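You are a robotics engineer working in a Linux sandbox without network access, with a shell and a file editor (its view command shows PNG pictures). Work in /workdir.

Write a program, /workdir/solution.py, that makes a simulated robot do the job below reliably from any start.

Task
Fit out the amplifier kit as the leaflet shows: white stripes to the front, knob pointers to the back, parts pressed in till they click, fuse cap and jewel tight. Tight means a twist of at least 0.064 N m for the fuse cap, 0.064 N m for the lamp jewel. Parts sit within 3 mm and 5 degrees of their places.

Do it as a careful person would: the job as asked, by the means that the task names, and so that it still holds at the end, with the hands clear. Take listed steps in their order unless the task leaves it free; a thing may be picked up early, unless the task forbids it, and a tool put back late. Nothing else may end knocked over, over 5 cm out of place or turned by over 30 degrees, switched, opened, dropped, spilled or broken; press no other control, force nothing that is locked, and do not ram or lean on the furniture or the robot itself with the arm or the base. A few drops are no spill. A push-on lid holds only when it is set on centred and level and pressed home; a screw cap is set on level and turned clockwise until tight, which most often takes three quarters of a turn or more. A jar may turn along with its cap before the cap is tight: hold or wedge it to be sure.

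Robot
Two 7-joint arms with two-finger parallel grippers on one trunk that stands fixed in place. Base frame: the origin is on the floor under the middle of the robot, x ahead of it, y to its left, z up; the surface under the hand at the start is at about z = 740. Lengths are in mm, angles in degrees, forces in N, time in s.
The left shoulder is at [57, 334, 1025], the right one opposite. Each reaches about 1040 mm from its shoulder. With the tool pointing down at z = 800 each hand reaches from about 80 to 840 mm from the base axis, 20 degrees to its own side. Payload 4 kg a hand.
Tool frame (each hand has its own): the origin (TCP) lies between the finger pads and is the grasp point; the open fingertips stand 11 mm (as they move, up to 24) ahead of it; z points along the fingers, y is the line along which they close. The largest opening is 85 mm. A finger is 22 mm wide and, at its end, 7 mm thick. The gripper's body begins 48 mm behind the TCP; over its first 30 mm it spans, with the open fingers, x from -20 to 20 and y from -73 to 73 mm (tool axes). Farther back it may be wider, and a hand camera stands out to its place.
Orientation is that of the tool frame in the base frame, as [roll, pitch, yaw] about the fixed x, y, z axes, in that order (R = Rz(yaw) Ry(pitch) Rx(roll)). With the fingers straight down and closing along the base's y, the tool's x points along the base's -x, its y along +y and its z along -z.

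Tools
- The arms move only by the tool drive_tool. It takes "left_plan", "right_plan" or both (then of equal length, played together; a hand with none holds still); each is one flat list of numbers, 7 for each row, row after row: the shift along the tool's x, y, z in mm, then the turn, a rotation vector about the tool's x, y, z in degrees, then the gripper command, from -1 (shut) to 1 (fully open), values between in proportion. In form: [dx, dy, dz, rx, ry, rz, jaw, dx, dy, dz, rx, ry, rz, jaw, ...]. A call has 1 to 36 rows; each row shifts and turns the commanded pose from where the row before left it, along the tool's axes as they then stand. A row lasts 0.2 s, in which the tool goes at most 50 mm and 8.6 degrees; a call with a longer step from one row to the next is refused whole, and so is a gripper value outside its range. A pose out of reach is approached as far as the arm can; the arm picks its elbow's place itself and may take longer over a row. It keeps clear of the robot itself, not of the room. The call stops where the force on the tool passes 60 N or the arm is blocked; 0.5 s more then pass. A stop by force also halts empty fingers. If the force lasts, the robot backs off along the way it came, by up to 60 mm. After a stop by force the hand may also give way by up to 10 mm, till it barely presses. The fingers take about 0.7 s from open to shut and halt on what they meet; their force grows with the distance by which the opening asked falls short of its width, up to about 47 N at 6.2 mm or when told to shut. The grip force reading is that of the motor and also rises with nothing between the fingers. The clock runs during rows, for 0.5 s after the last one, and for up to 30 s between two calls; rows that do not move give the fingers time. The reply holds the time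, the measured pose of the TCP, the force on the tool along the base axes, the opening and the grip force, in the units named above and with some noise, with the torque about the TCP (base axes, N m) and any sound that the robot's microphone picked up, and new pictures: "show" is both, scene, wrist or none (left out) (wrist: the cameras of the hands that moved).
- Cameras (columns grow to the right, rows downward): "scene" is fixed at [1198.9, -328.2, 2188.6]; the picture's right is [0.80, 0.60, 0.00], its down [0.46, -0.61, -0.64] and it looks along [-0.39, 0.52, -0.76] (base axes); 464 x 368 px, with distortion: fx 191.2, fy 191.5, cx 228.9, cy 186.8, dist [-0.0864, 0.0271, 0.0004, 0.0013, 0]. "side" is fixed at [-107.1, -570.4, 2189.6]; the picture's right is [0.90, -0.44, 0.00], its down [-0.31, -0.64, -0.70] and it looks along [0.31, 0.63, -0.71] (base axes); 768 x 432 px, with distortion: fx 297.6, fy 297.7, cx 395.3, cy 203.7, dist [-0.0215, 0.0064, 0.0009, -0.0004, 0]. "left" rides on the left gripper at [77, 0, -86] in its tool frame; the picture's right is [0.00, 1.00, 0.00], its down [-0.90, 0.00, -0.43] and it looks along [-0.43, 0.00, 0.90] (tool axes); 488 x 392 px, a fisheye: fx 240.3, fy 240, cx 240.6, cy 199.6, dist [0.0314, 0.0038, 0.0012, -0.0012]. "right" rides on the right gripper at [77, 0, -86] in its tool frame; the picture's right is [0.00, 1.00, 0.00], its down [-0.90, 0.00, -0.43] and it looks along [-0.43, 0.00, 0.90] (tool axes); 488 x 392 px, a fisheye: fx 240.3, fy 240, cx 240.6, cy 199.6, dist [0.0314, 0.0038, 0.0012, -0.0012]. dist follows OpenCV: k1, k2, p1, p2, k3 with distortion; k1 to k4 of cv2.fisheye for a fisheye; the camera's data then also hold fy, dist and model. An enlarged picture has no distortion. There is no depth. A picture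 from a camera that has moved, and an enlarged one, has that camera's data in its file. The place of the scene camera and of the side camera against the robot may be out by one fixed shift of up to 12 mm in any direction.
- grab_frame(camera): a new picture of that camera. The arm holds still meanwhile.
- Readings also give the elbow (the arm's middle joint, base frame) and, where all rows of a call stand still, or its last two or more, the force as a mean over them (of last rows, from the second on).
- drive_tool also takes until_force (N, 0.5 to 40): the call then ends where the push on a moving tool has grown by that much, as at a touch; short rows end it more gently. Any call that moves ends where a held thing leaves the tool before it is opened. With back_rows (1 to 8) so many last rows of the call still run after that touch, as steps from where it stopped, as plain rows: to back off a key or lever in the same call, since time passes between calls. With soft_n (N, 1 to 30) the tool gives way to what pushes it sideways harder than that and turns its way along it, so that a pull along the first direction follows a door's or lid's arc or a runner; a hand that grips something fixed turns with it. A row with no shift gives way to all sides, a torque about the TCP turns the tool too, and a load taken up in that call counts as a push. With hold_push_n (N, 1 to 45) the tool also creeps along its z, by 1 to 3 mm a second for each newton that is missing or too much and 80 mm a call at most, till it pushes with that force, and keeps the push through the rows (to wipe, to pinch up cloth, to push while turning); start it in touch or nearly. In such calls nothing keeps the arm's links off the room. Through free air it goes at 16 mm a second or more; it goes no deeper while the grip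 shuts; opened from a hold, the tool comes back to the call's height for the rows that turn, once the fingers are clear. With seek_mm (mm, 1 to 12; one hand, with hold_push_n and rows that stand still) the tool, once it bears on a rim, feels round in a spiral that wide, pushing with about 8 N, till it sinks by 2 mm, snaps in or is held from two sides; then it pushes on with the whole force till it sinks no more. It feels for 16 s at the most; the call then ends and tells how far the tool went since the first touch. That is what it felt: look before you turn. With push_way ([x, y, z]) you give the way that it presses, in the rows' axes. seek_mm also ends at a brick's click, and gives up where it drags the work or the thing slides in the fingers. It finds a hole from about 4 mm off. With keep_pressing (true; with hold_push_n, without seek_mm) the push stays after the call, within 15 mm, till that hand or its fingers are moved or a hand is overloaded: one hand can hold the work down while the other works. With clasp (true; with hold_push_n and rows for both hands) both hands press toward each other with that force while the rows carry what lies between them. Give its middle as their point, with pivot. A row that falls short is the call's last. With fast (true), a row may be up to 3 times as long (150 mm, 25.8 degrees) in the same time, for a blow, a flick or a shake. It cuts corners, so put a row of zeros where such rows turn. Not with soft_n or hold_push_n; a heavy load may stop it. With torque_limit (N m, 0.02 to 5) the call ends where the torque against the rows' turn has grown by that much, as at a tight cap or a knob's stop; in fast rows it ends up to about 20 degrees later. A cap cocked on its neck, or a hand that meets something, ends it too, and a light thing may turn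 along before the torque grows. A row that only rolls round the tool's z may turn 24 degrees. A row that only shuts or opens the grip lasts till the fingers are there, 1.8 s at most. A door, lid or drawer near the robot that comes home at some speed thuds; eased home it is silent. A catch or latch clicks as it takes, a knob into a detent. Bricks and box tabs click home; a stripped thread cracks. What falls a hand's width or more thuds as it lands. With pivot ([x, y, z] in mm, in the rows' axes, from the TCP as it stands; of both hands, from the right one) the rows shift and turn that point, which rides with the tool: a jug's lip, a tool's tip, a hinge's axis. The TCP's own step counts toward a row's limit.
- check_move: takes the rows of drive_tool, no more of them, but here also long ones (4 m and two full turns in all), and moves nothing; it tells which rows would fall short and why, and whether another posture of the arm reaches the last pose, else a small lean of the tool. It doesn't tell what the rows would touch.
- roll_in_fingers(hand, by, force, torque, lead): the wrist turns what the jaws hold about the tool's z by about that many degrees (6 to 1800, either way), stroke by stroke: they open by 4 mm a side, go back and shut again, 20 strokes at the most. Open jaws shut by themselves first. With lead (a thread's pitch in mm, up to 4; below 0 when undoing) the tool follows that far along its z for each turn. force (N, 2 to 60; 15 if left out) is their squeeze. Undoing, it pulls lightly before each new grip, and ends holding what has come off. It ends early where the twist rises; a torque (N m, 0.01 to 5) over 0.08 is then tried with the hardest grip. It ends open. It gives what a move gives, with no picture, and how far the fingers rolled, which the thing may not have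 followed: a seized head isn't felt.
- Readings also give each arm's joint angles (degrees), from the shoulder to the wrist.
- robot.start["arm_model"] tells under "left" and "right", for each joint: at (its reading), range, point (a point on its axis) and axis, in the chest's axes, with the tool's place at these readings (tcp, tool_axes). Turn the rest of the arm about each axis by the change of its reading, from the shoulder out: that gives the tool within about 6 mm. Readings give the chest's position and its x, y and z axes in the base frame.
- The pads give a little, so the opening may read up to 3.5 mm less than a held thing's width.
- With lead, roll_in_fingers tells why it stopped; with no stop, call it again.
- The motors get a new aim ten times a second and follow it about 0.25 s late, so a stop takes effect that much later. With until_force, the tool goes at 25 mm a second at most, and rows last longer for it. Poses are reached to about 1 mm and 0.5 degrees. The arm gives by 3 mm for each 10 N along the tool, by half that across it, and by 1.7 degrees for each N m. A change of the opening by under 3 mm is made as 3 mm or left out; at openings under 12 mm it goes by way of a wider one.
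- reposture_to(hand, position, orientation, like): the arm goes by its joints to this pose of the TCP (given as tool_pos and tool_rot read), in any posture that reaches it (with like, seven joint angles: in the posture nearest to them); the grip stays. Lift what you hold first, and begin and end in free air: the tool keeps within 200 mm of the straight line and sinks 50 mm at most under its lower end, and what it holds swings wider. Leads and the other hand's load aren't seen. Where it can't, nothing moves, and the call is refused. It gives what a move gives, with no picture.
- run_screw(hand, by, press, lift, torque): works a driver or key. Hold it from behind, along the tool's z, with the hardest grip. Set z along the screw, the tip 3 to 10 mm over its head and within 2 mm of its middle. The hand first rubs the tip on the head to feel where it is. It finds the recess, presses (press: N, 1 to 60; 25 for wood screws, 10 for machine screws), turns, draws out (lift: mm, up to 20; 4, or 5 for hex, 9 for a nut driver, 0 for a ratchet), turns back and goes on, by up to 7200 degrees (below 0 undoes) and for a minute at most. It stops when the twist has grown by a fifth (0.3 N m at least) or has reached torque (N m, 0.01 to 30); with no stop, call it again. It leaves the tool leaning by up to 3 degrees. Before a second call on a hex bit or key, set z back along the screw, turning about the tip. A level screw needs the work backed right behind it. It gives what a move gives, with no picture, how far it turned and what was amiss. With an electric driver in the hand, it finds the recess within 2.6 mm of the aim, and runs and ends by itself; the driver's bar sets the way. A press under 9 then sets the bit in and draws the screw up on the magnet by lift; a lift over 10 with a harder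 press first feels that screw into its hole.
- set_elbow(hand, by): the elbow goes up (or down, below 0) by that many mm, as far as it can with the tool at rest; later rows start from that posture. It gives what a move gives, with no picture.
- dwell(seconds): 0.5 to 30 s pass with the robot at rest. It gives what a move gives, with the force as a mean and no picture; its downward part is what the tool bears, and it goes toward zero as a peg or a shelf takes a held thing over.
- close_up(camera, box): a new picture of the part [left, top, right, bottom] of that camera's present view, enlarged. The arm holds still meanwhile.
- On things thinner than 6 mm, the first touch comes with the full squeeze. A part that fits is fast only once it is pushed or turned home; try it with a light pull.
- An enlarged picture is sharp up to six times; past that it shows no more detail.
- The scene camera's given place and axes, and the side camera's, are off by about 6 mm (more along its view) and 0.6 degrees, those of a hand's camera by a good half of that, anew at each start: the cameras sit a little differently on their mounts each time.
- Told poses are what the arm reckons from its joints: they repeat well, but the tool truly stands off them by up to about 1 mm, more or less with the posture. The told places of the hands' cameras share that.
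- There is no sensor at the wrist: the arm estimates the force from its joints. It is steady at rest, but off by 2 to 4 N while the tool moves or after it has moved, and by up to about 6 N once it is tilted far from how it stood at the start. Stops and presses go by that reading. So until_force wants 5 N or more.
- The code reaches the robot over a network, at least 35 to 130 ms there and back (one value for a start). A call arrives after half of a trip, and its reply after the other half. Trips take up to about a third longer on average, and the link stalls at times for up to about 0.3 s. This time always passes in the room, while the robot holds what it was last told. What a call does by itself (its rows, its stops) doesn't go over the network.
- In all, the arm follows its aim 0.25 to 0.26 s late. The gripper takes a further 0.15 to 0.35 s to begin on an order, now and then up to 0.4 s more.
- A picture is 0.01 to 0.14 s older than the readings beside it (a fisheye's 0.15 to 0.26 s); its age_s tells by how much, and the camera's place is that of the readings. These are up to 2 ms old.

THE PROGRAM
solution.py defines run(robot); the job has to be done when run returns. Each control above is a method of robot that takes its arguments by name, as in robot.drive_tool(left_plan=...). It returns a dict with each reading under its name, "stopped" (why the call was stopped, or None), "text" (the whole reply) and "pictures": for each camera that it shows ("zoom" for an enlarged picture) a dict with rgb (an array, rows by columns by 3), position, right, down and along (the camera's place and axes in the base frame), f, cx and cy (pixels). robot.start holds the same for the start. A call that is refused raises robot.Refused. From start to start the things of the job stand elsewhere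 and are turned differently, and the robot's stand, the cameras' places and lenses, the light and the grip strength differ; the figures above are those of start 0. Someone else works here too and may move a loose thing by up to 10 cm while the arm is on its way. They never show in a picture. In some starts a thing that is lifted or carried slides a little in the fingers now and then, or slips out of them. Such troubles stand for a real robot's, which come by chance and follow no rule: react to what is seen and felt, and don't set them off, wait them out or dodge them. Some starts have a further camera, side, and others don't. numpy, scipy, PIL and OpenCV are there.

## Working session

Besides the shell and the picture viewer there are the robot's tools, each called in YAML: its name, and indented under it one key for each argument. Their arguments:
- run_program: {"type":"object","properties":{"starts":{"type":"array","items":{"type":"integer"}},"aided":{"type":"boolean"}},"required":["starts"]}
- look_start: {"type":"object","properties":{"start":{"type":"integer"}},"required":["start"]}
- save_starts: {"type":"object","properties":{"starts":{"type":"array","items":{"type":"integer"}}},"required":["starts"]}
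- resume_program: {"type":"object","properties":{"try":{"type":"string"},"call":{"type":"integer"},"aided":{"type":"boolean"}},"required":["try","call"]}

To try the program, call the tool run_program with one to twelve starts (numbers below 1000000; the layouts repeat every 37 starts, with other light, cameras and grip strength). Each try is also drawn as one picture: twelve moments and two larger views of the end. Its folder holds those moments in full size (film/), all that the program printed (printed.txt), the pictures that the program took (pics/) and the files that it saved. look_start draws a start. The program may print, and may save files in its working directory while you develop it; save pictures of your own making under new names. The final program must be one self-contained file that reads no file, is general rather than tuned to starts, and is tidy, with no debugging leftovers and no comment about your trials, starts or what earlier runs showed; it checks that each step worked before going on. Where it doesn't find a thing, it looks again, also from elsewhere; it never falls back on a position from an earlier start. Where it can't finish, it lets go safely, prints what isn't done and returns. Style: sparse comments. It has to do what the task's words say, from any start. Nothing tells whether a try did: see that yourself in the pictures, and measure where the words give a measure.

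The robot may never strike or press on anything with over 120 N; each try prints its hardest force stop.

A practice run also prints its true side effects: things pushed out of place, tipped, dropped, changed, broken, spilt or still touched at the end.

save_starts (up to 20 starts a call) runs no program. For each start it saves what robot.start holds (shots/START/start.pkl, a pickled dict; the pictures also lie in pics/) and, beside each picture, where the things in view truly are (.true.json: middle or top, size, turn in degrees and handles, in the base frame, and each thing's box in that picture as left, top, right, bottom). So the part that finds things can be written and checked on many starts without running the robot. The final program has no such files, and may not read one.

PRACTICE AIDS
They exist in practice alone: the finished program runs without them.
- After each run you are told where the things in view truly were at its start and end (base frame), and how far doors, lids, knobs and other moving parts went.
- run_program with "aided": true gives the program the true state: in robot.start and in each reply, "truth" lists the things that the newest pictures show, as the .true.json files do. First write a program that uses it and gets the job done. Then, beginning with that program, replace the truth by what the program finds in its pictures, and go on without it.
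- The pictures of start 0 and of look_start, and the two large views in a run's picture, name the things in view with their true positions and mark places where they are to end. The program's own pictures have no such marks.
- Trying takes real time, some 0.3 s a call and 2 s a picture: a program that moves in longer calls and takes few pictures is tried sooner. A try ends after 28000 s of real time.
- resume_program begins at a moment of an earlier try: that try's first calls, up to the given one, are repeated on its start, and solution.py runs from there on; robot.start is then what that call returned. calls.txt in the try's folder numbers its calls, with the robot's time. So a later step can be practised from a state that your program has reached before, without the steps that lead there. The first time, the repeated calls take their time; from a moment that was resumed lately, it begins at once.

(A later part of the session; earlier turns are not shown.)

```bash
cd /workdir && cat dev/build.sh && wc -l src/*.py
```

```text
#!/bin/bash
cd /workdir; cat src/[a-y]_*.py > dev/main.py
if [ "$1" == "final" ]; then
python - <<'PY'
import re
s=open('/workdir/dev/main.py').read()
s=s.replace("\n    def log(self, *args):\n        pass\n","")
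s=re.sub(r"^ *self(\.job)?\.log\(.*\n","",s,flags=re.M)
open('/workdir/solution.py','w').write(s)
PY
else cat dev/main.py ${1:+dev/$1} > solution.py; fi
  116 src/a_base.py
  262 src/b_vision.py
  427 src/c_find.py
  336 src/d_arm.py
  181 src/e_plan.py
  231 src/f_eyes.py
  375 src/g_job.py
 1928 total
```

```bash
cd /workdir && cat src/a_base.py src/b_vision.py
```

```text
"""Fits out the amplifier kit: finds the parts with the hand cameras and seats them in the leaflet's order."""
from collections import Counter
from contextlib import suppress
from dataclasses import dataclass, replace
from functools import cached_property, lru_cache
from itertools import product

import cv2
import numpy as np
from scipy.optimize import least_squares
from scipy.spatial.transform import Rotation
from scipy.stats import theilslopes

UP = np.array([0., 0., 1.])
TABLE, TRAY_FLOOR, TRAY_RIM, BLOCK_TOP, STAND_TOP, DECK, SOCKET_TOP = 740., 746., 750., 757.5, 762., 796., 811.
BOARD, PITCH, RIM, SPIGOT = 100., 66., 6., 12.
HALVES = dict(chassis=np.array([200., 100.]), block=BOARD, tray=BOARD)


@dataclass
class Kind:
    """A part as a solid of revolution, with heights counted from its lower end."""
    walls: list         # (from height, radius, to height, radius, colour)
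    face: tuple         # colour of the top, its dome's height and radius, radius of a ring on it
    clear: float        # how well its outline agrees with a clear picture of it
    grips: tuple        # heights at which it can be held, the best first
    width: float        # between the fingers
    lowest: float       # height that a fingertip has to stay above
    rim: float          # height at which its lower end meets its place
    seat: float         # height of its lower end when home
    count: int = 1
    plug: bool = False
    keyed: bool = False

    @property
    def length(self):
        return self.walls[-1][2] + self.face[1]

    @property
    def short(self):
        return self.length < 40

    @property
    def radius(self):
        return max(max(w[1], w[3]) for w in self.walls)

    @property
    def rest(self):
        """Lying on a level surface: the height of its middle, and the slope of its axis."""
        middle, points = self.length / 2, [w[k:k + 2] for w in self.walls for k in (0, 2)]
        return max((r0 + (r1 - r0) * (middle - z0) / (z1 - z0), (r1 - r0) / (z1 - z0))
                   for (z0, r0), (z1, r1) in product(points, points) if z0 < middle < z1)


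KINDS = {
    'rectifier': Kind([(12, 16, 37.5, 16, 'orange'), (37.5, 14.5, 67, 21.5, 'glass'), (67, 21.5, 84, 14.5, 'glass'),
                       (84, 14.5, 94, 14.5, 'glass')],
                      ('metal', 10, 14.2, 0), 0.47, (68, 75, 60, 30), 43, 40, 811, 797.8, 1, True, True),
    'output': Kind([(12, 16, 37.5, 16, 'black'), (37.5, 18.5, 89, 18.5, 'glass')],
                   ('metal', 9.5, 18, 0), 0.36, (70, 82, 55, 42), 37, 40, 811, 797.8, 2, True, True),
    'capacitor': Kind([(12, 16.5, 24, 16.5, 'black'), (24, 16.5, 74, 16.5, 'green')],
                      ('metal', 0, 0, 13), 0.45, (55, 66, 42, 30), 33, 26, 811, 797.8, 2, True, True),
    'preamp': Kind([(12, 14.5, 31.5, 14.5, 'red'), (31.5, 13.5, 63, 13.5, 'glass')],
                   ('metal', 9, 13, 0), 0.45, (50, 59, 42, 30), 27, 33, 811, 797.8, 4, True, True),
    'shield': Kind([(0, 18.5, 80, 18.5, 'metal')], ('metal', 0, 0, 8), 0.5, (64, 72, 48, 32, 18), 37, 30, 811, 796, 4),
    'fuse': Kind([(0, 3.15, 6, 3.15, 'metal'), (6, 3, 26, 3, 'glass'), (26, 3.15, 32, 2.9, 'metal')],
                 ('metal', 0, 0, 0), 0.35, (27,), 6.3, 17.5, 812, 796),
    'cap': Kind([(0, 11.5, 35.5, 11.5, 'black')], ('black', 0, 0, 0), 0.45, (27, 18), 23, 12, 812, 799),
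    'jewel': Kind([(0, 12, 14, 12, None)], ('red', 6, 9.5, 0), 0.6, (10,), 24, 1.5, 803, 799),
    'knob': Kind([(0, 13, 3, 13, 'cream'), (3, 9.7, 18, 9.7, 'cream')],
                 ('cream', 0, 0, 0), 0.55, (13,), 19.3, 3.8, 810, 798, 4, keyed=True),
}

# Places in the chassis frame (x along it, y to its back), grouped as the leaflet's steps.
STEPS = [
    [('rectifier', -72, 64), ('output', 0, 64), ('output', 72, 64)],
    [('capacitor', -160, -8), ('capacitor', 160, -8)],
    [('preamp', x, -4) for x in (-90, -30, 30, 90)],
    [('shield', x, -4) for x in (-90, -30, 30, 90)],
    [('fuse', -162, -70)],
    [('cap', -162, -70), ('jewel', 162, -70)],
    [('knob', x, -66) for x in (-90, -30, 30, 90)],
]
PLACES = [place for step in STEPS for place in step]
PRESSED, SCREWED = ('rectifier', 'output', 'capacitor', 'preamp', 'shield', 'knob'), ('cap', 'jewel')
COVERS = {'shield': 'preamp', 'cap': 'fuse'}
SOCKETS = np.array([place[1:] for step in STEPS[:3] for place in step], float)


def rot(axis, degrees):
    return Rotation.from_rotvec(np.multiply.outer(degrees, axis), degrees=True).as_matrix()


def unit(v):
    return v / (np.linalg.norm(v, axis=-1, keepdims=True) + 1e-9)


def heading(degrees):
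    a = np.radians(degrees)
    return np.stack([np.cos(a), np.sin(a), 0 * a], -1)


def bearing(v):
    return np.degrees(np.arctan2(v[..., 1], v[..., 0]))


def wrap(degrees):
    return (degrees + 180) % 360 - 180


def grid(*axes):
    return np.stack(np.meshgrid(*axes, indexing='ij'), -1).reshape(-1, len(axes)).astype(float)


def ramp(x, zero, one):
    return np.clip((x - zero) / (one - zero), 0, 1)


# ---------------------------------------------------------------- pictures

BINS = 8
COLOURS = ['red', 'orange', 'green', 'black', 'cream', 'metal', 'wood', 'blue', 'mat', 'ground']
MAT_HUE = np.array([0., -0.23])


class Camera:
    """What is learnt about a hand camera."""

    def __init__(self):
        self.fix = np.zeros(6)       # how it sits on its mount, in mm and degrees
        self.offset = np.zeros(3)    # how far its arm stands off the told poses
        self.cast = np.zeros(2)      # its colour cast

    def balance(self, views):
        """Takes the commonest greenish hue in the pictures for the mat's."""
        hues = np.concatenate([view.hues()[0][::6, ::6].reshape(-1, 2) for view in views])
        hue = MAT_HUE
        for _ in range(10):
            hue = np.average(hues, 0, np.exp(-((hues - hue) ** 2).sum(1) / 0.005) + 1e-12)
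        self.cast = self.cast + hue - MAT_HUE


class View:
    """An undistorted picture with its camera."""

    def __init__(self, picture, camera):
        self.picture, self.camera, self.rgb, self.f = picture, camera, picture['rgb'], picture['f']
        self.centre = np.array([picture['cx'], picture['cy']]) - 0.5
        self.correct()

    def correct(self):
        u, _, v = np.linalg.svd(np.stack([self.picture[k] for k in ('right', 'down', 'along')], 1))
        self.eye = self.picture['position'] + self.camera.offset + u @ v @ self.camera.fix[:3]
        self.axes = u @ v @ Rotation.from_rotvec(self.camera.fix[3:], degrees=True).as_matrix()

    def project(self, points):
        c = (points - self.eye) @ self.axes
        return self.centre + self.f * c[..., :2] / np.maximum(c[..., 2:], 1)

    def sees(self, points, border=0):
        uv = self.project(points)
        return ((uv >= border) & (uv <= np.array(self.rgb.shape[1::-1]) - 1 - border)).all(-1)

    def sample(self, points, image=None):
        uv = self.project(points).astype(np.float32)
        return cv2.remap(self.rgb if image is None else image, uv[..., 0], uv[..., 1], cv2.INTER_LINEAR)

    def plan(self, middle, half, step, yaw=0., image=None):
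        """The picture as seen on the level plane through `middle`; columns run along x, rows along y."""
        g = np.arange(-half, half + step / 2, step)
        return self.sample(middle + g[None, :, None] * heading(yaw) + g[:, None, None] * heading(yaw + 90), image)

    def logs(self, floor):
        return np.log(cv2.GaussianBlur(self.rgb.astype(np.float32), (0, 0), 1.1) + floor)

    def hues(self):
        logs = self.logs(6)
        return logs[..., ::2] - logs[..., 1:2] - self.camera.cast.astype(np.float32), logs

    @cached_property
    def colours(self):
        hues, logs = self.hues()
        u, v = hues.transpose(2, 0, 1)
        light = logs[..., 1] - np.clip(np.percentile(logs[::4, ::4, 1], 65), np.log(60), np.log(110))

        def near(u0, v0, du, dv):
            return ramp(np.hypot((u - u0) / du, (v - v0) / dv), 1.6, 0.8)
        maps = dict(red=ramp(u, 0.5, 0.75) * ramp(v, -0.85, -0.65),
                    orange=ramp(u, 0.3, 0.42) * ramp(v, -0.65, -0.85),
                    green=ramp(u, -0.1, -0.25) * ramp(v, -0.27, -0.4),
                    black=ramp(light, -0.2, -0.55) * ramp(np.hypot(u - 0.12, v + 0.25), 0.48, 0.33),
                    cream=near(0.15, -0.36, 0.1, 0.12) * ramp(light, -0.5, 0.1),
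                    metal=near(0.12, -0.17, 0.09, 0.13) * ramp(light, -1.1, -0.7),
                    wood=near(0.33, -0.58, 0.15, 0.2),
                    blue=ramp(v - u, -0.1, 0.1),
                    mat=near(*MAT_HUE, 0.07, 0.09))
        maps['ground'] = np.maximum(maps['mat'], maps['wood'])
        return (1 + 254 * np.array([maps[c] for c in COLOURS])).astype(np.uint8)

    @cached_property
    def edges(self):
        strength, angle = thin_edges(self.logs(25))
        return [(255 * strength * ramp(np.cos(2 * angle - 2 * np.pi * b / BINS), 0.45, 0.87)).astype(np.uint8)
                for b in range(BINS)]

    @lru_cache(20)
    def evidence(self, spread):
        """Maps of edges by direction, widened by `spread` pixels, then of colours; 0 only on the border."""
        disc = cv2.getStructuringElement(cv2.MORPH_ELLIPSE, (2 * spread + 1,) * 2)
        maps = [cv2.GaussianBlur(cv2.dilate(edge, disc), (0, 0), 0.3 + 0.45 * spread) for edge in self.edges]
        clutter = [cv2.blur(maps[b - BINS // 2], (2 * spread + 7,) * 2) for b in range(BINS)]
        maps = np.concatenate([[cv2.max(cv2.addWeighted(a, 1, b, -0.7, 0), 1) for a, b in zip(maps, clutter)],
                               self.colours])
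        maps[:, [0, -1]] = maps[:, :, [0, -1]] = 0
        return maps

    def edge_maps(self, point, along):
        d = self.project(point + along) - self.project(point)
        return np.round(np.arctan2(d[..., 0], -d[..., 1]) * BINS / np.pi).astype(int) % BINS


def thin_edges(logs):
    gx, gy = cv2.Sobel(logs, -1, 1, 0, scale=1 / 8), cv2.Sobel(logs, -1, 0, 1, scale=1 / 8)
    xx, yy, xy = (gx * gx).sum(-1), (gy * gy).sum(-1), (gx * gy).sum(-1)
    angle = 0.5 * np.arctan2(2 * xy, xx - yy)
    size = np.sqrt(0.5 * (xx + yy + np.hypot(xx - yy, 2 * xy)))
    y, x = np.indices(size.shape, np.float32)
    crest = np.ones(size.shape, bool)
    for s in (-1, 1):
        crest &= size >= cv2.remap(size, x + s * np.cos(angle), y + s * np.sin(angle), cv2.INTER_LINEAR)
    noise = max(np.percentile(size, 25), 0.002)
    return crest * ramp(size, 2.5 * noise, 2.5 * noise + 0.035) ** 0.7, angle


# ---------------------------------------------------------------- outlines of the parts

def marks_of(kind):
    """Rows of (height, radius, angle, slope, role, weight, map); the roles are named in `outline`."""
    rows, rings = [], {}
    for z0, r0, z1, r1, colour in kind.walls:
        trust = 0.6 if colour == 'glass' else 1
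        n = int(np.clip((z1 - z0) / 5, 1, 8))
        for t, s in grid((np.arange(n) + 0.5) / n, (-1, 1)):
            rows.append((z0 + t * (z1 - z0), r0 + t * (r1 - r0), s, (r1 - r0) / (z1 - z0), 0, trust * (z1 - z0) / n, 0))
        if colour != 'glass':
            rings.update({(z0, round(r0)): r0, (z1, round(r1)): r1})
        if colour in COLOURS:
            rows += [(z0 + t * (z1 - z0), r0, a, 0, 3, (z1 - z0) * r0 / 3, BINS + COLOURS.index(colour))
                     for t in (0.25, 0.75) for a in (-0.7, 0.3, 0.7)]
    colour, height, radius, ring = kind.face
    top, wide = kind.walls[-1][2:4]
    if height:
        if colour != 'metal':
            rings[top, round(radius)] = radius
        rows += [(top, radius, a, 0, 2, radius * np.pi / 10, 0) for a in np.arange(20) * np.pi / 10]
    if ring:
        rings[top, round(ring)] = ring
    for (z, _), r in rings.items():
        rows += [(z, r, a, 0, 1, r * np.pi / 8, 0) for a in np.arange(16) * np.pi / 8]
    r = 0.5 * (ring + wide) if 0 < ring < wide / 2 else 0.5 * (radius or wide)
    rows += [(top + 0.85 * height, r, a, np.inf, 3, wide ** 2 / (16 if colour == 'metal' else 4),
              BINS + COLOURS.index(colour)) for a in (0.4, 2, 3.5, 5.1)]
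    rows += [(t * kind.length, kind.radius + 4, s, 0, 4, 1, BINS + COLOURS.index('ground'))
             for t, s in grid((0.15, 0.5, 0.85), (-1, 1))]
    return np.array(rows).T


MARKS = {name: marks_of(kind) for name, kind in KINDS.items()}


def outline(name, view, foot, axis):
    """For each pose, the part's marks in space with their evidence maps and weights."""
    kind = KINDS[name]
    z, r, angle, slope, role, length, layer = MARKS[name]
    flank, _, dome, paint, ground = (role == k for k in range(5))
    on_top = np.isinf(slope)
    slope = np.where(on_top, 0, slope)
    high = ((view.eye - foot) * axis).sum(-1, keepdims=True)
    out = view.eye - foot - high * axis
    far = np.linalg.norm(out, axis=-1, keepdims=True) + 1e-6
    frame = np.stack([out / far, np.cross(axis, out / far), axis], 1)

    graze = (r + slope * (high - z)) / far
    phi = np.where(flank | ground, angle * np.arccos(np.clip(graze, -1, 1)), angle)
    shown = ~flank | (abs(graze) < 1)
    c, s, one = np.cos(phi), np.sin(phi), np.ones_like(phi)
    point = np.stack([r * c, r * s, z * one], -1)
    along = np.where(flank[:, None], np.stack([slope * c, slope * s, one], -1), np.stack([-s, c, 0 * one], -1))
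    solids = [(w[0], w[2], min(w[1], w[3]) * (0.75 if w[4] == 'glass' else 1)) for w in kind.walls]
    if kind.face[1]:
        _, height, radius, _ = kind.face
        top = kind.walls[-1][2]
        lean = np.arctan2(far, (high - top) * radius / height)
        c, s = c[:, dome], s[:, dome]
        point[:, dome] = np.stack([radius * c * np.cos(lean), radius * s, top - height * c * np.sin(lean)], -1)
        along[:, dome] = unit(np.stack([-radius * s * np.cos(lean), radius * c, height * s * np.sin(lean)], -1))
        shown[:, dome] = c < 1.3 * np.cos(lean) ** 4
        solids.append((top, top + 0.55 * height, 0.8 * radius))

    ray = np.stack([far, 0 * far, high], -1) - point
    nearest = -(point[..., :2] * ray[..., :2]).sum(-1) / ((ray[..., :2] ** 2).sum(-1) + 1e-9)
    rise = np.where(abs(ray[..., 2]) < 1e-3, 1e-3, ray[..., 2])
    for z0, z1, radius in solids:
        a, b = (z0 + 0.3 - point[..., 2]) / rise, (z1 - 0.3 - point[..., 2]) / rise
        a, b = np.maximum(np.minimum(a, b), 0), np.maximum(a, b)
        t = np.clip(nearest, a, b)
        shown &= (b <= a) | (np.hypot(*(point[..., i] + t * ray[..., i] for i in (0, 1))) > radius - 0.3)

    ray = unit(ray)
    facing = np.where(on_top, ray[..., 2], (ray[..., :2] * unit(point[..., :2])).sum(-1))
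    mirror = ~on_top & (layer == BINS + COLOURS.index('metal'))
    facing = np.where(mirror, ramp(facing, 0.6, 0.9), facing)
    weight = shown * length * np.where(paint, np.maximum(facing, 0), np.linalg.norm(np.cross(along, ray), axis=-1))
    for chosen in (role < 3, paint, ground):
        weight[:, chosen] /= weight[:, chosen].sum(1, keepdims=True) + 1e-6
    point = foot[:, None] + point @ frame
    layer = np.where(role < 3, view.edge_maps(point, along @ frame), layer.astype(int))
    return point, layer, weight[..., None] * np.stack([role < 3, paint, ground], -1)


def border(half, height, layer, weight, centre=(0, 0), count=8):
    """Marks along a level rectangle, as rows of (x, y, height, direction, map, weight); map -1 is an edge."""
    layer = BINS + COLOURS.index(layer) if layer else -1
    half, rows = np.broadcast_to(half, 2), []
    for t, s in grid((np.arange(count) + 0.5) * 2 / count - 1, (-1, 1)):
        rows += [(t * half[0], s * half[1], 0), (s * half[0], t * half[1], 90)]
    return [(centre[0] + x, centre[1] + y, height, a, layer, weight / len(rows)) for x, y, a in rows]


PATTERNS = {name: np.array(rows).T for name, rows in dict(
    chassis=border((200, 100), DECK, None, 1, count=6) + border((190, 92), DECK, 'blue', 0.7, count=4)
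    + border((110, 34), DECK, 'blue', 0.3, count=2)
    + [mark for x in (-160, 160) for mark in border((25, 12), 858, 'black', 0.25, (x, 70), 1)]
    + [mark for x, y in SOCKETS for mark in border(12, SOCKET_TOP, 'cream', 1 / 9, (x, y), 1)[:2]],
    block=border(BOARD, BLOCK_TOP, None, 1) + border(BOARD - 6, BLOCK_TOP, 'wood', 1, count=5)
    + border(BOARD + 12, TABLE, 'mat', 1, count=5),
    tray=border(BOARD, TRAY_RIM, None, 0.5) + border(BOARD - RIM, TRAY_RIM, None, 0.5)
    + border(BOARD - 6, TRAY_RIM, 'wood', 1, count=5) + border(BOARD + 12, TABLE, 'mat', 1, count=5),
    stand=border(12, STAND_TOP, None, 1, count=5) + border(8, STAND_TOP, 'wood', 1, count=1)
    + border(18, TRAY_FLOOR, 'ground', 1, count=1),
).items()}


def pattern(name, view, origin, axis):
    """As `outline`, for the chassis and the boards; `axis` is their x."""
    x, y, z, angle, layer, weight = PATTERNS[name]
    frame = np.stack([axis, np.cross(UP, axis), np.broadcast_to(UP, axis.shape)], 1)
    point = origin[:, None] + np.stack([x, y, z], -1) @ frame
    main = np.isin(layer - BINS, [COLOURS.index('wood'), COLOURS.index('blue')])
    groups = np.stack([layer < 0, main, (layer >= 0) & ~main], -1)
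    layer = np.where(layer < 0, view.edge_maps(point, heading(angle) @ frame), layer.astype(int))
    return point, layer, np.broadcast_to(weight[:, None] * groups, (*layer.shape, 3))


def agreement(name, views, foot, axis, shifts, spread):
    """How well edges, colours and surroundings bear out the thing at each pose and shift, about 1 for a clear part."""
    total, seen = np.zeros((2, len(foot), len(shifts), 3), np.float32)
    for view in views:
        if name in KINDS:
            near = view.sees(foot + axis * KINDS[name].length / 2, -20)
        else:
            near = view.sees(foot + UP * TABLE, -150)
        if not near.any():
            continue
        point, layer, weight = (outline if name in KINDS else pattern)(name, view, foot[near], axis[near])
        a, b = ((point - view.eye) @ view.axes).astype(np.float32), (shifts @ view.axes).astype(np.float32)
        maps = view.evidence(max(1, round(spread * view.f / max(a[..., 2].mean(), 60))))
        _, rows, columns = maps.shape
        x, y, depth = (a[:, None, :, i] + b[None, :, None, i] for i in range(3))
        scale = np.float32(view.f) / np.maximum(depth, 1)
        x = np.clip(x * scale + np.float32(view.centre[0] + 0.5), 0, columns - 1).astype(np.int32)
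        y = np.clip(y * scale + np.float32(view.centre[1] + 0.5), 0, rows - 1).astype(np.int32)
        found = maps.ravel()[(layer * rows * columns).astype(np.int32)[:, None] + y * columns + x]
        weight = weight.astype(np.float32)
        total[near] += found @ weight / 255
        seen[near] += (found > 0) @ weight
    edges, colours, surroundings = np.moveaxis(total / np.maximum(seen, 1), -1, 0)
    return edges * (0.35 + 0.65 * colours) * (0.6 + 0.4 * surroundings) / (KINDS[name].clear if name in KINDS else 0.42)
```

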